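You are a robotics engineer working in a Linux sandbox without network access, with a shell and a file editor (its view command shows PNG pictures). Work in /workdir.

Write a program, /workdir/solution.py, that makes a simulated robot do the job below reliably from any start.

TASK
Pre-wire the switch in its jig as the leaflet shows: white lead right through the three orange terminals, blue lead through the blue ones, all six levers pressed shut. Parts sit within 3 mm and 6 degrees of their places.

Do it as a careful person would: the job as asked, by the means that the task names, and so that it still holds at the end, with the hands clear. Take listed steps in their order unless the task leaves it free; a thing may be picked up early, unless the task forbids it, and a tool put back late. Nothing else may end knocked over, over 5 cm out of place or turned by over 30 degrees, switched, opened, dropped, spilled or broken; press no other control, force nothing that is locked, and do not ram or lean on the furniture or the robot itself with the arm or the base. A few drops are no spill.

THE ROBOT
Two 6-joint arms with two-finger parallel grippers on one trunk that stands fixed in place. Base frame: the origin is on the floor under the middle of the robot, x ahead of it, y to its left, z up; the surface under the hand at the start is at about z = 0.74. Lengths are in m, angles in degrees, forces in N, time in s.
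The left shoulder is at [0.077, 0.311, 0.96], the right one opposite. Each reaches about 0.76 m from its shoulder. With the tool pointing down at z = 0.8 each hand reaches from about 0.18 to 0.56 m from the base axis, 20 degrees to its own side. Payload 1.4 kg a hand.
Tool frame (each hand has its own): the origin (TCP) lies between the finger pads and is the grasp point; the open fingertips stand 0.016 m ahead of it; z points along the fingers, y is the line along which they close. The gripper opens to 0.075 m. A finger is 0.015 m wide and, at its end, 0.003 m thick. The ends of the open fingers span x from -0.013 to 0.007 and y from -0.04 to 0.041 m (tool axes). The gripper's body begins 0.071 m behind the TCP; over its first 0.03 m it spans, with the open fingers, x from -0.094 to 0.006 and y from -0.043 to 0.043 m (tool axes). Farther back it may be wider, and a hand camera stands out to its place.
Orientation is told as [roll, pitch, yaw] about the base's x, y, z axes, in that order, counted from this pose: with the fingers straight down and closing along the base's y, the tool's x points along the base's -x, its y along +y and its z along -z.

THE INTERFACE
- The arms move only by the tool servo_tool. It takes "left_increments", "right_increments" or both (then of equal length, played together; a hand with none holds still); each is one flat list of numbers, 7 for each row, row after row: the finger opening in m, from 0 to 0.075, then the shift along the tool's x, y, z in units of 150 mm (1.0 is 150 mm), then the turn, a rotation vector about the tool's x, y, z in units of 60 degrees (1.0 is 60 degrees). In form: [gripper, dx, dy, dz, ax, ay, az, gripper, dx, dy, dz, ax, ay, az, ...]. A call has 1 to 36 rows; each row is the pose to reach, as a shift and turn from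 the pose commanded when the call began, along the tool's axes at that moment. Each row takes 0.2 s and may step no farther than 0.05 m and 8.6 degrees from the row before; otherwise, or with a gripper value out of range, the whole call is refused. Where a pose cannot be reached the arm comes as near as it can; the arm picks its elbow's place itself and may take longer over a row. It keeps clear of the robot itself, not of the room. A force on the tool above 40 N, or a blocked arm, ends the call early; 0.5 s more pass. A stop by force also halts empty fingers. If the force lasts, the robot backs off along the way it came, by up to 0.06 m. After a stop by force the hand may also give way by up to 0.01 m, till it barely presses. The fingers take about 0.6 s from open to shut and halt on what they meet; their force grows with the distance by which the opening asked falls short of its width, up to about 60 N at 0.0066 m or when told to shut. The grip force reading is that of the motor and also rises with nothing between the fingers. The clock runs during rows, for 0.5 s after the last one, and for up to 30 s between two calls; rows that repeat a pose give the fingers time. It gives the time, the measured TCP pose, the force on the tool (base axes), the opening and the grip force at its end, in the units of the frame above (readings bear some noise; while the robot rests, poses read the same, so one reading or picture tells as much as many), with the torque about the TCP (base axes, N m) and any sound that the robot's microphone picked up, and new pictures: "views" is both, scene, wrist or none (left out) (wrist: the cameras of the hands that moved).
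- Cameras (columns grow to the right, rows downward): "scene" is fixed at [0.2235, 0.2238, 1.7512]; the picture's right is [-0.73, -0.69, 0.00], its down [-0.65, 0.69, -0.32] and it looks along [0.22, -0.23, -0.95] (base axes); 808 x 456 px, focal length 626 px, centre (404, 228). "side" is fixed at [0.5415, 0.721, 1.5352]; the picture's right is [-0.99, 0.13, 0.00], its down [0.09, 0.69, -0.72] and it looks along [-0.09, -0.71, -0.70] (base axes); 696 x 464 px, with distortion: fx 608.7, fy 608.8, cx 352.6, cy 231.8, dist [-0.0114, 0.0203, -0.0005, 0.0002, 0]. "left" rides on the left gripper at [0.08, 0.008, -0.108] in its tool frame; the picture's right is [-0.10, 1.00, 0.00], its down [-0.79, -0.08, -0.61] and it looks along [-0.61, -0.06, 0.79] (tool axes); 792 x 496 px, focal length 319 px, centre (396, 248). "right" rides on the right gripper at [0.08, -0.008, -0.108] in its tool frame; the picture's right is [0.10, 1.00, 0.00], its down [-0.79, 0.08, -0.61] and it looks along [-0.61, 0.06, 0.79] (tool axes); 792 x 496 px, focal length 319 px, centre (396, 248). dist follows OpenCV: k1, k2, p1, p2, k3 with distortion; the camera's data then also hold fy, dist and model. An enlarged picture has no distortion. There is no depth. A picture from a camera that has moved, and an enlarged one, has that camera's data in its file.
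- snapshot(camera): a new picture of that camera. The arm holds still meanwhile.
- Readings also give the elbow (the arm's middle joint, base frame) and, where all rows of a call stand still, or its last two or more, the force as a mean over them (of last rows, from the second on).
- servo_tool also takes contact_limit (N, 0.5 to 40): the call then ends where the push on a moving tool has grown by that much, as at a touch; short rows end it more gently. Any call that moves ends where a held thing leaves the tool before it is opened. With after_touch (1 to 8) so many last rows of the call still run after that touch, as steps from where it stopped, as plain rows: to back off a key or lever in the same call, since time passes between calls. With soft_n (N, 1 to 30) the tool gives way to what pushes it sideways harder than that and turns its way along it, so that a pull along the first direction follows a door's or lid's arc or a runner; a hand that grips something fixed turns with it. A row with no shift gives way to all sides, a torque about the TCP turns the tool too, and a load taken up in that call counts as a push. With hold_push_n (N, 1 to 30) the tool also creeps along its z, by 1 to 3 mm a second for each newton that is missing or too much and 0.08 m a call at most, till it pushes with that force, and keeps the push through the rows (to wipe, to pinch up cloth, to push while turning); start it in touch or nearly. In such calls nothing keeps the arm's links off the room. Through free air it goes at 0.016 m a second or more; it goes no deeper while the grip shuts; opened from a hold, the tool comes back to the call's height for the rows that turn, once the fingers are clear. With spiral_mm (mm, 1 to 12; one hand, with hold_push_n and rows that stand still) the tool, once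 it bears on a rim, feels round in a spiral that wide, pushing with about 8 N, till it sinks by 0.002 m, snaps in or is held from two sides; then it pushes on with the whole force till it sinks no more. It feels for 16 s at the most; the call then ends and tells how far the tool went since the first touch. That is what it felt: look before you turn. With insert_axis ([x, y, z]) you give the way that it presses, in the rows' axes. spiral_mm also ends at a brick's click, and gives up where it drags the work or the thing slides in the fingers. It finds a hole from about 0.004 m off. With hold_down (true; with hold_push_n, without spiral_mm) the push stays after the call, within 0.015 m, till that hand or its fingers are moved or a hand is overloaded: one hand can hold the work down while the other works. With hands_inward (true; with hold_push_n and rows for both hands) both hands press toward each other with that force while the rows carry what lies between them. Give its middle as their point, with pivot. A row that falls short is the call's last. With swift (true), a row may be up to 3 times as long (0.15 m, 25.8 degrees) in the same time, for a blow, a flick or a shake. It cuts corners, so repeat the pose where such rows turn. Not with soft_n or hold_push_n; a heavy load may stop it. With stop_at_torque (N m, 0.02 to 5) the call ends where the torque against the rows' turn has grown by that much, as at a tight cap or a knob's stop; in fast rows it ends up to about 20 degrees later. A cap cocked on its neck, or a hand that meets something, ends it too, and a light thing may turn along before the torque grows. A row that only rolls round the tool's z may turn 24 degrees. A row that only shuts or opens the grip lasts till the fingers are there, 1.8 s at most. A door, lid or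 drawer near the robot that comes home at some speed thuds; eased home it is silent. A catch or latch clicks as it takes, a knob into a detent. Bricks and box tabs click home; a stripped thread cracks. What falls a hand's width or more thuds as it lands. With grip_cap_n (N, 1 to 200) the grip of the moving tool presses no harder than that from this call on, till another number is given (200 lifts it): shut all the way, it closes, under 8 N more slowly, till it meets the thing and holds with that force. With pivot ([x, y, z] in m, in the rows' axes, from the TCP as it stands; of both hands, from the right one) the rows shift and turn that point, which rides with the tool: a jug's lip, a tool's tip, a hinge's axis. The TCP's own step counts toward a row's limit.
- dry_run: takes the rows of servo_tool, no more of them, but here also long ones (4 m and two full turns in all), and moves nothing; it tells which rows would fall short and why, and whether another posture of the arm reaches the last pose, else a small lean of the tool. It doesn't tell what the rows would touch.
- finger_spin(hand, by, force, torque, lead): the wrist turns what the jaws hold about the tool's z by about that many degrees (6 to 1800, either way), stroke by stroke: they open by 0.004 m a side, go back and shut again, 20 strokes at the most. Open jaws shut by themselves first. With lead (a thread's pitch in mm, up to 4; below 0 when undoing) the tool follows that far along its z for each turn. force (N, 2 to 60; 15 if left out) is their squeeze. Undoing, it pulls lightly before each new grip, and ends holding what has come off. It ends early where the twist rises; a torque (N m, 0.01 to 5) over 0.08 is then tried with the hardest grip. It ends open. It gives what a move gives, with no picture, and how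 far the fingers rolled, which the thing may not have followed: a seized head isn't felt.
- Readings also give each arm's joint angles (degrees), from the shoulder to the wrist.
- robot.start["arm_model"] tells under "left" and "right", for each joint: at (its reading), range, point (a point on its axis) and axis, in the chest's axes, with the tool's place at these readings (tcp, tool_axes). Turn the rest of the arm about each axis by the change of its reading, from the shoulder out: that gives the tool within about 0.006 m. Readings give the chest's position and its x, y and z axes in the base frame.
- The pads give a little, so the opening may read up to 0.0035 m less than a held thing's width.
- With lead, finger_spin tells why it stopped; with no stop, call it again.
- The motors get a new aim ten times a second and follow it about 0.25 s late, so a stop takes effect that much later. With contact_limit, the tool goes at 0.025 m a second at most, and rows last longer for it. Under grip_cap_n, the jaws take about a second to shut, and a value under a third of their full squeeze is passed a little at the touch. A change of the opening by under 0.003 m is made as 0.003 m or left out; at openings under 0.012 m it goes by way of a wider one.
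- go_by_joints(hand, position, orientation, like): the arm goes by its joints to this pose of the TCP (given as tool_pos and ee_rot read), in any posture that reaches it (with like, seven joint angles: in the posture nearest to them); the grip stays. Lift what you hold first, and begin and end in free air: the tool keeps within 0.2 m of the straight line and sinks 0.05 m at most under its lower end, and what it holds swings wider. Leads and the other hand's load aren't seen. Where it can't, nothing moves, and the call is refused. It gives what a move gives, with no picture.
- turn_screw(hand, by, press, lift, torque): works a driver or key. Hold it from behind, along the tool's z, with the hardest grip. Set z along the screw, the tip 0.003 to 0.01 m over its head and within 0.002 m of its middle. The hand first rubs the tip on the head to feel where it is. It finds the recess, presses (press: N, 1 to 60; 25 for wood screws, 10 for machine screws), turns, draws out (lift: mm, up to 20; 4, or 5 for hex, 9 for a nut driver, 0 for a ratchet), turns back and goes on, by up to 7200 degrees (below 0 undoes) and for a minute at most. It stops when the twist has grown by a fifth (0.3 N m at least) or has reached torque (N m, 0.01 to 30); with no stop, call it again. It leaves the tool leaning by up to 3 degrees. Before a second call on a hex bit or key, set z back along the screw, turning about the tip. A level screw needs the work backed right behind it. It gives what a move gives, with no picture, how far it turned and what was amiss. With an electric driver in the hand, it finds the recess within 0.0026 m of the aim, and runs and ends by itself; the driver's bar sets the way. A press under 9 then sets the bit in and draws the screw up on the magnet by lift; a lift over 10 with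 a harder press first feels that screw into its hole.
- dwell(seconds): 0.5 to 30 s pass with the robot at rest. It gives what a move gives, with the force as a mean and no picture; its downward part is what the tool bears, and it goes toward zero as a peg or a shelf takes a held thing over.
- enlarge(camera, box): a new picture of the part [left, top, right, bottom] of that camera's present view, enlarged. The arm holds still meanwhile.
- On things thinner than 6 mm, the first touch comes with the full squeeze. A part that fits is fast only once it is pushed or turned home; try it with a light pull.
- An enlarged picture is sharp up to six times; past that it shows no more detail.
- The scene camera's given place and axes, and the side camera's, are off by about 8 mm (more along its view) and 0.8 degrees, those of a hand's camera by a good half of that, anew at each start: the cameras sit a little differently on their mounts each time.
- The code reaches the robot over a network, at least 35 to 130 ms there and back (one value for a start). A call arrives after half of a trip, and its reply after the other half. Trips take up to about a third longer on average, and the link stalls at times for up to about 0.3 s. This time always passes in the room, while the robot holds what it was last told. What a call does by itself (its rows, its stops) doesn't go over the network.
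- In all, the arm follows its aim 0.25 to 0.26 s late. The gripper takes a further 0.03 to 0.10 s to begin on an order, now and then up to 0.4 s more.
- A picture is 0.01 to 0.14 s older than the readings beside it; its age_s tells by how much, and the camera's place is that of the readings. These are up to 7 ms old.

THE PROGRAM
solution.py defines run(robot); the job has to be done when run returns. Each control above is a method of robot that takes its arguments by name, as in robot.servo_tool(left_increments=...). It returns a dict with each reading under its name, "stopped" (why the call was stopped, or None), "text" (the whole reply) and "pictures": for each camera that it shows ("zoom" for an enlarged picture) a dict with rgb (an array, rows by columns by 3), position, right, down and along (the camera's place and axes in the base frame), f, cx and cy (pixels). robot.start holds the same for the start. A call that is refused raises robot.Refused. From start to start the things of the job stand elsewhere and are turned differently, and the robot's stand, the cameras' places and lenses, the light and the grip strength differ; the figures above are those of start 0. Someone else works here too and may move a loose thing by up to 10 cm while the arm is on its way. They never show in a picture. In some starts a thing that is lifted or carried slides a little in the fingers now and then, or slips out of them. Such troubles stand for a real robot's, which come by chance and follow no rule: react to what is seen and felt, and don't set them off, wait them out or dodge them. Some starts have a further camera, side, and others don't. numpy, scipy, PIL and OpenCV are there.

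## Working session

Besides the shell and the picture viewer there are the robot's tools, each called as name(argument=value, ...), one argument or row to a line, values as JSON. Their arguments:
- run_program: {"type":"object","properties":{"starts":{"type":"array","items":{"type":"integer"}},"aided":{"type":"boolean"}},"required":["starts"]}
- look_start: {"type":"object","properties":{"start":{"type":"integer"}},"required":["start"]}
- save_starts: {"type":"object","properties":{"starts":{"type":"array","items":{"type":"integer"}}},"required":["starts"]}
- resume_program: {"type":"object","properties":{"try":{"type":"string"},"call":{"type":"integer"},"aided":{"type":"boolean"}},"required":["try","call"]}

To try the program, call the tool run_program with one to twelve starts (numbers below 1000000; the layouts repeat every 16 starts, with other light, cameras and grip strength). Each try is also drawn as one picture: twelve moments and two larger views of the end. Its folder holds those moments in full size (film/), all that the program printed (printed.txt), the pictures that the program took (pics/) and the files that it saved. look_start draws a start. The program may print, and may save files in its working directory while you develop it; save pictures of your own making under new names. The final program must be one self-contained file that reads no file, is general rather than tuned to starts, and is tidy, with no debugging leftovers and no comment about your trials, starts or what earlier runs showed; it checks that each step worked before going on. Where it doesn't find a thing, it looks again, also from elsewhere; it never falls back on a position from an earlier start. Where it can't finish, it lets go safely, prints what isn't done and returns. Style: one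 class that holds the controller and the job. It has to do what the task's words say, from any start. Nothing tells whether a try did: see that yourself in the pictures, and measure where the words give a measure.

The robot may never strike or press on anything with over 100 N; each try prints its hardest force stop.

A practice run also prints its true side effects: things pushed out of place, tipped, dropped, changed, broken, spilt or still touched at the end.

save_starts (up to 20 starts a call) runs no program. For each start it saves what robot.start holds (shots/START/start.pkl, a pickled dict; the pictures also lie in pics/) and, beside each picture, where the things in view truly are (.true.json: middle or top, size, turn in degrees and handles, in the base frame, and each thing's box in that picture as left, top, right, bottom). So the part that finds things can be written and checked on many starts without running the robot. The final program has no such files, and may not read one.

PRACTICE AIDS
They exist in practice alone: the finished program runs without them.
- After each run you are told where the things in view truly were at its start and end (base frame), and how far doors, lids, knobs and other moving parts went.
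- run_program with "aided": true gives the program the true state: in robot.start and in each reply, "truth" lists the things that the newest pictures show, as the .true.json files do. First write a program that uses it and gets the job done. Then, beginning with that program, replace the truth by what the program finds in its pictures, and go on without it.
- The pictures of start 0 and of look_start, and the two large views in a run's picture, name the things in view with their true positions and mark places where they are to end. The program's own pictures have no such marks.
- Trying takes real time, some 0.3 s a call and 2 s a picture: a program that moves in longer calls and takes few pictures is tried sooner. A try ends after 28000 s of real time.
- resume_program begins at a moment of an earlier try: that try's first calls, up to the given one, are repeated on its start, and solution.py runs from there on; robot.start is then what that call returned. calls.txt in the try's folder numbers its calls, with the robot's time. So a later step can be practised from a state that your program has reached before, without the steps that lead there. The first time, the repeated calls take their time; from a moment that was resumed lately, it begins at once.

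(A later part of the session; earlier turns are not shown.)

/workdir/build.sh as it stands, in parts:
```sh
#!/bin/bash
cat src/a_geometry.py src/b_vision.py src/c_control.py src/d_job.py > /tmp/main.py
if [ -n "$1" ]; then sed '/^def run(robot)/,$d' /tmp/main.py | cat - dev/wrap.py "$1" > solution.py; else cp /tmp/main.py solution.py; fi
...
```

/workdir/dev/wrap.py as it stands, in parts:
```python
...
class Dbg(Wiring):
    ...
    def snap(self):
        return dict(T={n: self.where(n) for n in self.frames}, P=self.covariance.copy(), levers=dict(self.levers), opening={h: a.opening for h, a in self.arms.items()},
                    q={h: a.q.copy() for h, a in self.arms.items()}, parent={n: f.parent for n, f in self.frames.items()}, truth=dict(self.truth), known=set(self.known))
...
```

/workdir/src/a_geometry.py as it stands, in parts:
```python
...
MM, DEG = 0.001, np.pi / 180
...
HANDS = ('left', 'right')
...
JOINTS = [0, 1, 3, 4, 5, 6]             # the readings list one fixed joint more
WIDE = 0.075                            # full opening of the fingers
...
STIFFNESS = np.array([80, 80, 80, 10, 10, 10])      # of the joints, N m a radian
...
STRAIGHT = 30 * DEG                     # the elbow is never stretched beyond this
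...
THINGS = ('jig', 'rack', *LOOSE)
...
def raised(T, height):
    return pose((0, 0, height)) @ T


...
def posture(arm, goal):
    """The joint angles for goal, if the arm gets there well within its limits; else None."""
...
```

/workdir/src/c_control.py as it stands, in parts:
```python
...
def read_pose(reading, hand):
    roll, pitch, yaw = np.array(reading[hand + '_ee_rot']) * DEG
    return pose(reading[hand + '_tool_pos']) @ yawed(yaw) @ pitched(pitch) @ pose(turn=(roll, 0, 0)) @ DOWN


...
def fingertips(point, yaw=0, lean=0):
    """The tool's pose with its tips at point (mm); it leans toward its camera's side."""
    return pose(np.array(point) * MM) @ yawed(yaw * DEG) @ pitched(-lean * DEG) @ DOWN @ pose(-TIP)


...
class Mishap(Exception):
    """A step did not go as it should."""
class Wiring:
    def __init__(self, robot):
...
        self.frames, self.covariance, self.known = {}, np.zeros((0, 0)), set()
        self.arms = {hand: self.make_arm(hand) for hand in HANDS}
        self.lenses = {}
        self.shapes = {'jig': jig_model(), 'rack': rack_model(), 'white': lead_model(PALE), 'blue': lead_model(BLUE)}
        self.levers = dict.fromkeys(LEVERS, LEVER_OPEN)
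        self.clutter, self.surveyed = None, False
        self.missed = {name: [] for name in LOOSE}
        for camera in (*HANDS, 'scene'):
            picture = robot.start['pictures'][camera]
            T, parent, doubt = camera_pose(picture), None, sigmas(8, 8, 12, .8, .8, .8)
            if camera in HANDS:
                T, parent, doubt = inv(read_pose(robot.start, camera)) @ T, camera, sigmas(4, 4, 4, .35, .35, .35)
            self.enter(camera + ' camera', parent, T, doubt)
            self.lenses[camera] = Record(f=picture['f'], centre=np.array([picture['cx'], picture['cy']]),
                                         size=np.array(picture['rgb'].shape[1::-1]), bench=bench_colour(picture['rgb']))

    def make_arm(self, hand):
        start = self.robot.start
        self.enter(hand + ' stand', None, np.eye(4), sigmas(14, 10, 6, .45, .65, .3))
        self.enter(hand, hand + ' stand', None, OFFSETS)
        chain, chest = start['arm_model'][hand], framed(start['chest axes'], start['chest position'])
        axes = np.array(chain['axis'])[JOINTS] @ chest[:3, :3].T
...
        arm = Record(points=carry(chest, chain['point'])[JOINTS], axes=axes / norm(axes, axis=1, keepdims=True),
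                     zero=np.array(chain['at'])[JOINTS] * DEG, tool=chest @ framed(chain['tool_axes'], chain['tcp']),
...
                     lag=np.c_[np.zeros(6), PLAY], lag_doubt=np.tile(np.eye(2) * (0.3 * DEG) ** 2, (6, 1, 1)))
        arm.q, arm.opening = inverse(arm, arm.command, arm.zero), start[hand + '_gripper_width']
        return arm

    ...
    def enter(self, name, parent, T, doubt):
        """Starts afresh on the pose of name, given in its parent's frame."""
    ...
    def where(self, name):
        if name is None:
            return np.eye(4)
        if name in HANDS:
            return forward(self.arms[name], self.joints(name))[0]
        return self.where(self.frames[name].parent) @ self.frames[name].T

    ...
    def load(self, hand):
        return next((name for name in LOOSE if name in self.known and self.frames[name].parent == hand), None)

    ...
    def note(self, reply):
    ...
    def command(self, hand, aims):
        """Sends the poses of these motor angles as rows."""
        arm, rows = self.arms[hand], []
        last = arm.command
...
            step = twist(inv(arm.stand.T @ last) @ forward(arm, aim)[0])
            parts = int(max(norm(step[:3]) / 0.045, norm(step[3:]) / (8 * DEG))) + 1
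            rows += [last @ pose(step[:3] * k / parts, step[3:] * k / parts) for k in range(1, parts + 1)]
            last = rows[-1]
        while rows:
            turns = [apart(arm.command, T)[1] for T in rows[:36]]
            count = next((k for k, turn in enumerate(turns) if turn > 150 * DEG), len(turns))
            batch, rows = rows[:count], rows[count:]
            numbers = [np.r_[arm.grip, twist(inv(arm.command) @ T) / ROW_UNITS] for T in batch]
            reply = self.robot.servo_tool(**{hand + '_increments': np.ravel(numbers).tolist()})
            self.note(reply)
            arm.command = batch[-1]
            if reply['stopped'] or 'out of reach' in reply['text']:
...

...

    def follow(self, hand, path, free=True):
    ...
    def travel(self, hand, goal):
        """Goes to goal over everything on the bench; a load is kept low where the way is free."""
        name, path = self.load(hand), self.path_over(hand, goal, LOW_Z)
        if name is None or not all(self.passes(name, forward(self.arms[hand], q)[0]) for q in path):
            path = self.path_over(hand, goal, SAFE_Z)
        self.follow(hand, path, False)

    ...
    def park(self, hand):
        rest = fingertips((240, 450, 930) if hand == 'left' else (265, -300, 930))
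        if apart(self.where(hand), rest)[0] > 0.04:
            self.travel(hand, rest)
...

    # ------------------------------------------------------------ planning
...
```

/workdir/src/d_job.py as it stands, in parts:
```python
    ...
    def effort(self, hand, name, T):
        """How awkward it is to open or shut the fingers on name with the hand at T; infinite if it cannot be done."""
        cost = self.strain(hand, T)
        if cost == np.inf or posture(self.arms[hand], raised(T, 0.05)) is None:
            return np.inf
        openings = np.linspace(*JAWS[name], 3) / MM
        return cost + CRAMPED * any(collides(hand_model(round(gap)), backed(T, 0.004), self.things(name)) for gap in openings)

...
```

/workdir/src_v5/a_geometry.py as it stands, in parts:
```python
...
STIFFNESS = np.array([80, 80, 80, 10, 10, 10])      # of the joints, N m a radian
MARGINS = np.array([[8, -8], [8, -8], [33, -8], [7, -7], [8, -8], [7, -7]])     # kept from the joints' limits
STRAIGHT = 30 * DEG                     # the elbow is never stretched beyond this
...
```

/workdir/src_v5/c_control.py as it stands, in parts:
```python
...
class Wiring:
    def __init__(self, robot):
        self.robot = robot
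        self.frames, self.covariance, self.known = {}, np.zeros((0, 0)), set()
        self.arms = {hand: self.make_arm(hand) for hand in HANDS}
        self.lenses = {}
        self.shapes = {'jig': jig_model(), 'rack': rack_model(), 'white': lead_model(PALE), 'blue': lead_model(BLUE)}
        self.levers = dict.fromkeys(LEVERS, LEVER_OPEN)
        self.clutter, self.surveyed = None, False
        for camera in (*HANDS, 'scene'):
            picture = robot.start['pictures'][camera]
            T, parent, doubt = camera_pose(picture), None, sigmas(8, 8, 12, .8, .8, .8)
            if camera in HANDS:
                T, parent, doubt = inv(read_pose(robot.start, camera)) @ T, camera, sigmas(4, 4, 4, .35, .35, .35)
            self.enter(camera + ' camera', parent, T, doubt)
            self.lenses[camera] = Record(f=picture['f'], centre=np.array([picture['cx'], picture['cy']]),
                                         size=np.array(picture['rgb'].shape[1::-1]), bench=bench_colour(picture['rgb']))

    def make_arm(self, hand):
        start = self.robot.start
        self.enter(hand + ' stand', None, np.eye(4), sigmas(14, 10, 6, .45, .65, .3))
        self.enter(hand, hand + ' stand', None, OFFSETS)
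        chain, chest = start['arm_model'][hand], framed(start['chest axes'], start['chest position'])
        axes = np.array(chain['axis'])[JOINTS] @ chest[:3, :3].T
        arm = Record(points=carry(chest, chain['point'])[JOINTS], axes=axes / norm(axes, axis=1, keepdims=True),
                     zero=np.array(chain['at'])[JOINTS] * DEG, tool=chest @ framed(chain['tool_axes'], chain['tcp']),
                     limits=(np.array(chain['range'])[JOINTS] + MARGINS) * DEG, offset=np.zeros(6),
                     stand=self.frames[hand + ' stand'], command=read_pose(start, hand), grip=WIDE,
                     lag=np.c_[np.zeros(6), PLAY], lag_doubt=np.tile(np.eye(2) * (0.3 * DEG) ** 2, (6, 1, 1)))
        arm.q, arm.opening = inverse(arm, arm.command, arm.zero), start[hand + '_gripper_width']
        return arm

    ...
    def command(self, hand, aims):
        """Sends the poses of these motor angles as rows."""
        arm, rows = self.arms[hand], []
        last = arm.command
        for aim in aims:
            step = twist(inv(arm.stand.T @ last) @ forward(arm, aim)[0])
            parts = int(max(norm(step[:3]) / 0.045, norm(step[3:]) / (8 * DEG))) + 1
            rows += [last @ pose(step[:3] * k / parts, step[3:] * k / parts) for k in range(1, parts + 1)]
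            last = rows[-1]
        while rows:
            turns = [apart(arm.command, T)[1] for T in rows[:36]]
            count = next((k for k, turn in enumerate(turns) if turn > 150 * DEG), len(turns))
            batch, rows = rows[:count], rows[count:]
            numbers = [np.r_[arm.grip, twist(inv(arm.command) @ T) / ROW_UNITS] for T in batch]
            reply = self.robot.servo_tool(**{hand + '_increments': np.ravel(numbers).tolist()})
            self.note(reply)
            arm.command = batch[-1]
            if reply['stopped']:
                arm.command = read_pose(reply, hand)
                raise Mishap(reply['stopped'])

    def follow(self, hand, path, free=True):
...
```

```bash
cd /workdir && python3 - <<'EOF'
def sub(f, a, b):
    s = open(f).read(); assert s.count(a) == 1, (f, a, s.count(a)); open(f, 'w').write(s.replace(a, b))
sub('src/c_control.py', '''        for aim in aims:
            step''', '''        for aim in np.clip(aims, *arm.stops.T):
            step''')
sub('src/c_control.py', '''            if reply['stopped']:
                arm.command = read_pose(reply, hand)
                raise Mishap(reply['stopped'])
''', '''            if reply['stopped'] or 'out of reach' in reply['text']:
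                arm.command, arm.anchored = read_pose(reply, hand), False
                raise Mishap(reply['stopped'] or f'the {hand} hand fell short')

    def anchor(self, hand):
        """Sends the hand to where it stands, so that the pose from which rows count is known exactly."""
        arm, reading = self.arms[hand], self.reading
        arm.anchored = True
        self.note(self.robot.go_by_joints(hand=hand, position=reading[hand + '_tool_pos'],
                                          orientation=reading[hand + '_ee_rot'], like=reading[hand + '_joint angles']))
        arm.command = read_pose(reading, hand)
''')
sub('src/c_control.py', '''            self.travel(hand, rest)
''', '''            self.travel(hand, rest)
        if not self.arms[hand].anchored:
            self.anchor(hand)
''')
sub('src/c_control.py', '''        self.robot = robot
        self.frames''', '''        self.robot, self.reading = robot, robot.start
        self.frames''')
sub('src/c_control.py', '''        arm = Record(points''', '''        ranges = np.array(chain['range'])[JOINTS] * DEG
        arm = Record(points''')
sub('src/c_control.py', '''limits=(np.array(chain['range'])[JOINTS] + MARGINS) * DEG, offset=np.zeros(6),
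                     stand=self.frames[hand + ' stand'], command=read_pose(start, hand), grip=WIDE,''', '''limits=ranges + MARGINS, stops=ranges + [2 * DEG, -2 * DEG], offset=np.zeros(6),
                     stand=self.frames[hand + ' stand'], command=read_pose(start, hand), anchored=False, grip=WIDE,''')
sub('src/a_geometry.py', "[8, -8], [7, -7]])     # kept", "[8, -8], [7, -7]]) * DEG     # kept")
EOF
cat > dev/fake.py <<'EOF'
import pickle, sys
exec(''.join(open('/workdir/src/' + f).read() for f in ('a_geometry.py', 'b_vision.py', 'c_control.py', 'd_job.py')))
np.set_printoptions(precision=2, suppress=True, linewidth=200)
def fake(start, snap=None):
    w = Wiring(Record(start=pickle.load(open('/workdir/shots/%d/start.pkl' % start, 'rb'))))
    if snap:
        for n, T in snap['T'].items():
            if n in THINGS: w.enter(n, None, T, np.zeros(6))
            if 'stand' in n: w.frames[n].T = T
        w.known = set(snap['known']) | {'switch'}
    return w
EOF
cat > /tmp/d.py <<'EOF'
exec(open('/workdir/dev/fake.py').read())
e = [e for e in pickle.load(open('runs/038_start113/views.pkl', 'rb')) if e['n'] == 21][0]
w = fake(113, e['after']); S = w.where('switch'); print(S)
for hand in HANDS:
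  arm = w.arms[hand]
  for yaw in (0, 90, 180, 270):
    for lean in (-15, 0, 15, 30, 45):
        T = S @ fingertips((0, 0, 13), yaw, lean); lim = arm.limits; arm.limits = lim + [-9, 9]
        q, r = posture(arm, T), posture(arm, raised(T, .05)); arm.limits = lim
        if q is not None and (yaw in (0, 180) or lean == 0): print(hand, yaw, lean, q / DEG, None if r is None else r / DEG, w.effort(hand, 'switch', T))
EOF
```

```text
(no output)
```

save_starts(
  starts=[113],
)

```text
shots/113: start.pkl, pics/000_scene.true.json, pics/000_right.true.json, pics/000_left.true.json, pics/000_side.true.json
```

```bash
cd /workdir && python3 /tmp/d.py
```

```text
[[-0.98  0.06  0.2   0.57]
 [-0.05 -1.    0.01  0.02]
 [ 0.2   0.    0.98  0.75]
 [ 0.    0.    0.    1.  ]]
left 0 -15 [  30.97   77.01   28.62   71.53   91.62 -145.88] None inf
left 180 45 [ 31.28  62.63  59.82  29.03 107.89  29.96] [ 31.26  58.73  55.67  37.09 107.88  29.94] 8.056085448253158e-05
right 180 45 [ 35.61  69.17  46.3   35.4  107.26  27.86] [ 35.61  66.37  40.39  44.12 107.26  27.85] 0.469256075663871
```

```bash
cd /workdir && ls && wc -l src/* dev/* && cat build.sh && cat src/a_geometry.py
```

```text
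build.sh
dev
mont.py
pics
runs
shots
solution.py
src
src_v4
src_v5
start0
   267 src/a_geometry.py
   179 src/b_vision.py
   422 src/c_control.py
   493 src/d_job.py
    11 dev/an1.py
    13 dev/an3.py
    16 dev/an5.py
    34 dev/ba1.py
    17 dev/ba2.py
    46 dev/ba3.py
    15 dev/ba4.py
     9 dev/ba5.py
    91 dev/base0.py
    16 dev/cal1.py
    25 dev/cal2.py
    11 dev/creep.py
    21 dev/data.py
    47 dev/dims.py
    39 dev/dims2.py
    23 dev/dims3.py
    46 dev/dims4.py
    11 dev/fake.py
    28 dev/fing.py
    43 dev/fing2.py
    20 dev/fing3.py
     4 dev/full.py
    29 dev/lev.py
    30 dev/lev2.py
    22 dev/off.py
    40 dev/paints.py
    18 dev/reach.py
     3 dev/show.sh
    14 dev/slide.py
    33 dev/stage.py
    18 dev/stiff.py
     2 dev/sum.sh
    16 dev/t_search.py
     4 dev/verdict.py
   176 dev/vis0.py
    96 dev/wrap.py
    14 dev/x1.py
    35 dev/x10.py
     8 dev/x11.py
    11 dev/x12.py
    16 dev/x13.py
    21 dev/x2.py
    16 dev/x3.py
    31 dev/x4.py
    15 dev/x5.py
     8 dev/x6.py
    26 dev/x7.py
    26 dev/x8.py
    37 dev/x9.py
  2712 total
#!/bin/bash
cat src/a_geometry.py src/b_vision.py src/c_control.py src/d_job.py > /tmp/main.py
if [ -n "$1" ]; then sed '/^def run(robot)/,$d' /tmp/main.py | cat - dev/wrap.py "$1" > solution.py; else cp /tmp/main.py solution.py; fi
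python3 -c "import ast;ast.parse(open('solution.py').read())"
"""Pre-wires the triple switch: seats it in its jig, threads both leads and shuts the six levers.

Things are found by laying solid models over the pictures. One Kalman filter keeps their poses together with
the errors of the joint readings and of the cameras' mounts. Models are in mm, all else in m and radians.
A model's x points to the dotted end (a lead's: to its tail), its y to the orange side.
"""
from functools import lru_cache, partial
from itertools import product
from types import SimpleNamespace as Record

import cv2
import numpy as np
from numpy.linalg import inv, norm, solve
from scipy.ndimage import binary_closing, binary_dilation, binary_opening, distance_transform_edt, uniform_filter1d
from scipy.spatial import ConvexHull
from scipy.spatial.transform import Rotation

MM, DEG = 0.001, np.pi / 180
BENCH_Z = 0.74
MIDDLE = np.array([0.46, 0, BENCH_Z])   # of the bench's part that the hands reach
ROUNDS = 24                             # steps and recoveries before the job is given up
HANDS = ('left', 'right')
OTHER = {'left': 'right', 'right': 'left'}
JOINTS = [0, 1, 3, 4, 5, 6]             # the readings list one fixed joint more
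WIDE = 0.075                            # full opening of the fingers
SHUT = -0.002                           # the pads give: true opening where it reads 0
TIP = np.array([2, 0, 16]) * MM         # middle of the fingertips in the tool's frame
SIGHT = np.array([-0.4, 0, 0.917])      # a hand camera's line of sight that passes clear of its fingers
LOW_Z, SAFE_Z = BENCH_Z + 0.075, BENCH_Z + 0.135    # the TCP travels this high: with a load over bare bench, and else
CLUTTER_HEIGHT, LEAFLET_LEAN = 0.09, 20 * DEG
ROW_UNITS = np.repeat([0.15, 60 * DEG], 3)
PLAY = np.array([.53, 1.3, .8, .65, .67, .68]) * DEG    # first guess of how far friction holds each joint back
OFFSETS = np.array([.9, .9, .9, 3.5, 2, 2.5]) * DEG     # how far the joint readings may be off
RUN_UP = 1.2 * DEG                      # a joint that has slid this far stops where it is told to
STIFFNESS = np.array([80, 80, 80, 10, 10, 10])      # of the joints, N m a radian
MARGINS = np.array([[8, -8], [8, -8], [33, -8], [7, -7], [8, -8], [7, -7]]) * DEG     # kept from the joints' limits
STRAIGHT = 30 * DEG                     # the elbow is never stretched beyond this
DRIFT = 0.1 * DEG                       # change of the joint readings' errors over a radian of travel
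DETOUR = 5                              # what setting a thing down for a new grasp costs in planning
CRAMPED = 20                            # and what it costs if the fingers would touch something
PINCH = np.array([3, 0, 12]) * MM       # the point between the pads that holds a lever
HOLD_DOWN = 14 * np.array([0, -.46, -.89])      # N on an orange lever that keep the switch flat in its jig
LOOSE = ('switch', 'white', 'blue')
THINGS = ('jig', 'rack', *LOOSE)
JAWS = {'switch': (0.04, WIDE), 'white': (0.001, 0.016), 'blue': (0.001, 0.016)}     # least opening in a hold, opening before
CELLS = {'jig': 2 * MM, 'rack': 2 * MM, 'switch': 2 * MM, 'white': MM, 'blue': MM}       # grain of the search
SEAT, NOTCH = 18 * MM, 25 * MM          # heights of the switch in the jig and of the leads in the rack
REST = {'switch': 0, 'white': 1.6 * MM, 'blue': 1.6 * MM}       # their heights on the bare bench
HOME, STROKE = (31, 11, 22.5), 54.4     # in the switch: where a lead's middle ends, and how deep its tip then is
ENTERED, THROUGH = 7, 52                # depths (mm) at which a lead's tip is in the first terminal, and through the last
GIVE = 2.5                              # mm less that will do once the levers are being shut
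AIMS = ((0, .3), (0, .8), (.7, .3), (-.7, .3), (0, -.3), (0, 1.3))      # mm beside and above a mouth's axis, in turn
VIEWPOINTS = ((70, 32), (60, 45), (100, 35))    # bearing against the switch and elevation from which a lead is watched
FIT_NOISE = np.repeat([0.15 * MM, 0.12 * DEG], 3)

BENCH, WOOD, PALE, ORANGE, BLUE, COPPER, DARK = range(7)
# For each paint, mean and spread of log(r/g), log(b/g) and log(g), taken against the bench's colour.
PAINTS = np.array([[.01, -.01, -.15, .04, .055, .35], [.39, -.5, -.15, .07, .15, .4], [.11, .05, .2, .04, .05, .3],
                   [.72, -.55, -.4, .13, .22, .35], [-.57, .48, -.15, .22, .2, .35], [.46, -.2, -.03, .17, .12, .35],
                   [.12, .04, -.8, .055, .07, .25]])


# ---------------------------------------------------------------- poses and kinematics

def pose(shift=(0, 0, 0), turn=(0, 0, 0)):
    T = np.eye(4)
    T[:3, :3], T[:3, 3] = cv2.Rodrigues(np.array(turn, float))[0], shift
    return T


def yawed(angle):
    return pose(turn=(0, 0, angle))


def pitched(angle):
    return pose(turn=(0, angle, 0))


def framed(axes, origin):
    """The pose with these three axes, which need not be quite square."""
    return pose(origin, cv2.Rodrigues(np.array(axes, float).T.copy())[0].ravel())


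def twist(T):
    return np.r_[T[:3, 3], cv2.Rodrigues(T[:3, :3].copy())[0].ravel()]


def carry(T, points):
    return np.asarray(points, float) @ T[:3, :3].T + T[:3, 3]


def adjoint(T):
    R = T[:3, :3]
    return np.block([[R, np.cross(T[:3, 3], R.T).T], [np.zeros((3, 3)), R]])


def heading(T):
    return np.arctan2(T[1, 0], T[0, 0])


def apart(A, B):
    """Distance and angle between two poses."""
    d = twist(inv(A) @ B)
    return norm(d[:3]), norm(d[3:])


def raised(T, height):
    return pose((0, 0, height)) @ T


DOWN = pitched(np.pi)                   # the tool's axes when it points down at yaw 0


def forward(arm, q):
    """The tool's pose at the joint angles q, with a point on and the direction of each joint's axis."""
    T, points, axes = arm.stand.T, [], []
    for point, axis, angle in zip(arm.points, arm.axes, q - arm.zero):
        points.append(carry(T, point))
        axes.append(T[:3, :3] @ axis)
        step = pose(turn=axis * angle)
        step[:3, 3] = point - step[:3, :3] @ point
        T = T @ step
    return T @ arm.tool, np.array(points), np.array(axes)


def jacobian(points, axes, at):
    return np.c_[np.cross(axes, at - points), axes].T


def inverse(arm, goal, q):
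    """The joint angles near q that bring the tool to goal, or None."""
    for _ in range(30):
        T, points, axes = forward(arm, q)
        miss = np.r_[goal[:3, 3] - T[:3, 3], twist(goal @ inv(T))[3:]]
        if np.abs(miss).max() < 2e-5:
            return (q + np.pi) % (2 * np.pi) - np.pi
        J = jacobian(points, axes, T[:3, 3])
        step = solve(J.T @ J + 1e-5 * np.eye(6), J.T @ miss)
        q = q + step / max(1, np.abs(step).max() / 0.5)
    return None


def posture(arm, goal):
    """The joint angles for goal, if the arm gets there well within its limits; else None."""
    wrist = carry(inv(arm.stand.T) @ goal, (-0.044, 0, -0.24)) - arm.points[0]
    if norm(wrist) > 0.56:
        return None
    swing = np.arctan2(wrist[1], wrist[0]) - np.arctan2(*(arm.points[3] - arm.points[0])[1::-1])
    q = np.array([arm.zero[0] + swing * arm.axes[0, 2], .6, 1.4, 1, np.pi / 2, 0])
    T, _, axes = forward(arm, q)
    q[5] = np.arctan2(np.cross(T[:3, 1], goal[:3, 1]) @ axes[5], T[:3, 1] @ goal[:3, 1])
    q = inverse(arm, goal, q)
    return q if q is not None and (q > arm.limits[:, 0]).all() and (q < arm.limits[:, 1]).all() else None


# ---------------------------------------------------------------- solid models

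def box(xs, ys, zs):
    return np.array(list(product(xs, ys, zs)), float)


def peg(x, y, radius, zs, sides=16):
    angles = np.arange(sides) * 2 * np.pi / sides
    return np.array([(x + radius * np.cos(a), y + radius * np.sin(a), z) for a in angles for z in zs])


def model(solids, gap=1.5):
    """Faces of the (corners, paint) convex solids, and points along their edges."""
    planes, edge = [], []
    for corners, paint in solids:
        faces = ConvexHull(corners).equations
        faces = faces[np.unique(faces.round(4), axis=0, return_index=True)[1]]
        planes.append(faces * [1, 1, 1, MM])
        on = np.abs(corners @ faces[:, :3].T + faces[:, 3]) < 1e-3
        for i, j in zip(*np.nonzero(np.triu(on.astype(int) @ on.T >= 2, 1))):
            span, normals = corners[j] - corners[i], faces[on[i] & on[j]][:2, :3]
            count, along = int(np.ceil(norm(span) / gap)), span / norm(span)
            edge += [((corners[i] + span * (k + .5) / count) * MM, along, normals, paint) for k in range(count)]
    points, tangents, normals, edge_paints = map(np.array, zip(*edge))
    return Record(planes=planes, corners=[corners * MM for corners, _ in solids], paints=[p for _, p in solids],
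                  points=points, tangents=tangents, normals=normals, edge_paints=edge_paints)


def encloses(shape, points):
    return any((points @ faces[:, :3].T + faces[:, 3] < 0).all(1).any() for faces in shape.planes)


def collides(shape, T, others):
    return any(encloses(shape, carry(inv(T) @ P, other.points)) or encloses(other, carry(inv(P) @ T, shape.points))
               for other, P in others)


LEVER_OPEN, LEVER_LENGTH, PIVOT_Y, PIVOT_Z = 60, 17.6, 4.9, 29
BLOCKS = (-19.5, 0, 19.5)
SIDES = {'white': 1, 'blue': -1}
LEVERS = [(side, x) for side in (1, -1) for x in BLOCKS]


def on_lever(side, x, degrees, points):
    """Points given across, along and above a lever, in the switch's frame."""
    return carry(pose((x, PIVOT_Y, PIVOT_Z), (degrees * DEG, 0, 0)), points) * [1, side, 1]


def lever_solid(side, x, degrees):
    return on_lever(side, x, degrees, box((-5.3, 5.3), (-2, LEVER_LENGTH), (-1.1, 1.3))), ORANGE if side > 0 else BLUE


@lru_cache(None)
def switch_model(angles):
    plate = np.vstack([box((-50, 50), (-16, 16), (4.2, 9.2)), box((-38, 38), (-29, 29), (4.2, 9.2))])
    blocks = [(box((x - 8, x + 8), (-21, 21), (9.2, 27.5)), PALE) for x in BLOCKS]
    return model([(plate, PALE)] + blocks + [lever_solid(*lever, a) for lever, a in zip(LEVERS, angles)])


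@lru_cache(None)
def hand_model(opening):
    """The fingers at this opening (mm) and the gripper's body; only the fingers' ends are true to shape."""
    cuts = [box(xs, ys, [z]) for z, xs, ys in (
        (16, (5.2, -1.9), (0, 1.5)), (15, (7, -4.6), (0, 2.7)), (-2, (7, -19.9), (0, 5.7)),
        (-12, (7, -28.8), (.8, 7.5)), (-28, (7, -43.2), (1.5, 14)), (-71, (7, -94), (3, 22)))]
    pieces = [np.vstack(cuts[a:b]) + [0, opening / 2, 0] for a, b in ((0, 3), (2, 4), (3, 5), (4, 6))]
    body = [box((-94, 7), (-56, 56), (-71, -100)), box((-90, 2), (-45, 45), (-100, -250))]
    hand = model([(V, DARK) for V in [V * [1, side, 1] for V in pieces for side in (1, -1)] + body], 1)
    keep = hand.points[:, 2] > -20 * MM
    for field in ('points', 'tangents', 'normals', 'edge_paints'):
        setattr(hand, field, getattr(hand, field)[keep])
    return hand


def jig_model():
    solids = [(box((-79.6, 79.6), (-51.6, 51.6), (0, 18)), WOOD)]
    solids += [(peg(70, 11 * side, 5.6, (18, 18.2)), paint) for side, paint in ((1, PALE), (-1, BLUE))]
    solids += [(box((52 * end, 61.1 * end), (-13, 13), (18, 30.6)), WOOD) for end in (1, -1)]
    for end, side in product((1, -1), (1, -1)):
        solids += [(peg(70 * end, 42.15 * side, 3.1, (18, 20)), PALE),
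                   (box((20 * end, 37 * end), (32.7 * side, 39 * side), (18, 30.6)), WOOD)]
    return model(solids)


def rack_model():
    solids = [(box((-61.6, 61.6), (-41.5, 41.5), (0, 6)), WOOD)] + [(peg(x, 0, 2.8, (6, 8.2)), PALE) for x in (-12, 12)]
    walls = [((-22, 22), (-16, 16)), ((22, 42), (28, 42)), ((-42, -22), (-42, -28))]
    for xs, (foot, top) in product(((-40, -32), (46, 54)), walls):
        solids.append((np.vstack([box(xs, foot, (6, 23)), box(xs, top, [29])]), WOOD))
    return model(solids)


def lead_model(paint):
    return model([(peg(0, 0, 1.6, (-4, 58), 12)[:, [2, 0, 1]], paint),
                  (peg(0, 0, .95, (-58, -4), 8)[:, [2, 0, 1]], COPPER)], 1)


# Balls (x, y, z, radius) in the tool's frame that enclose the hand above its fingertips, and its camera.
HAND_BALLS = np.array([[-20, 0, -25, 22], [-45, 0, -50, 25], [-72, 28, -85, 28], [-72, -28, -85, 28],
                       [-15, 28, -85, 28], [-15, -28, -85, 28], [-44, 0, -140, 50], [-44, 0, -210, 60],
                       [40, 0, -120, 20], [88, 0, -118, 28]]) * MM


def arm_balls(arm, q):
    T, points, _ = forward(arm, q)
    links = np.vstack([np.linspace(points[1], points[2], 5), np.linspace(points[2], points[3], 6), points[4]])
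    return np.vstack([links, carry(T, HAND_BALLS[:, :3])]), np.r_[np.full(len(links), 0.045), HAND_BALLS[:, 3]]


def gap_between(these, those):
    return (norm(these[0][:, None] - those[0], axis=2) - these[1][:, None] - those[1]).min()
```

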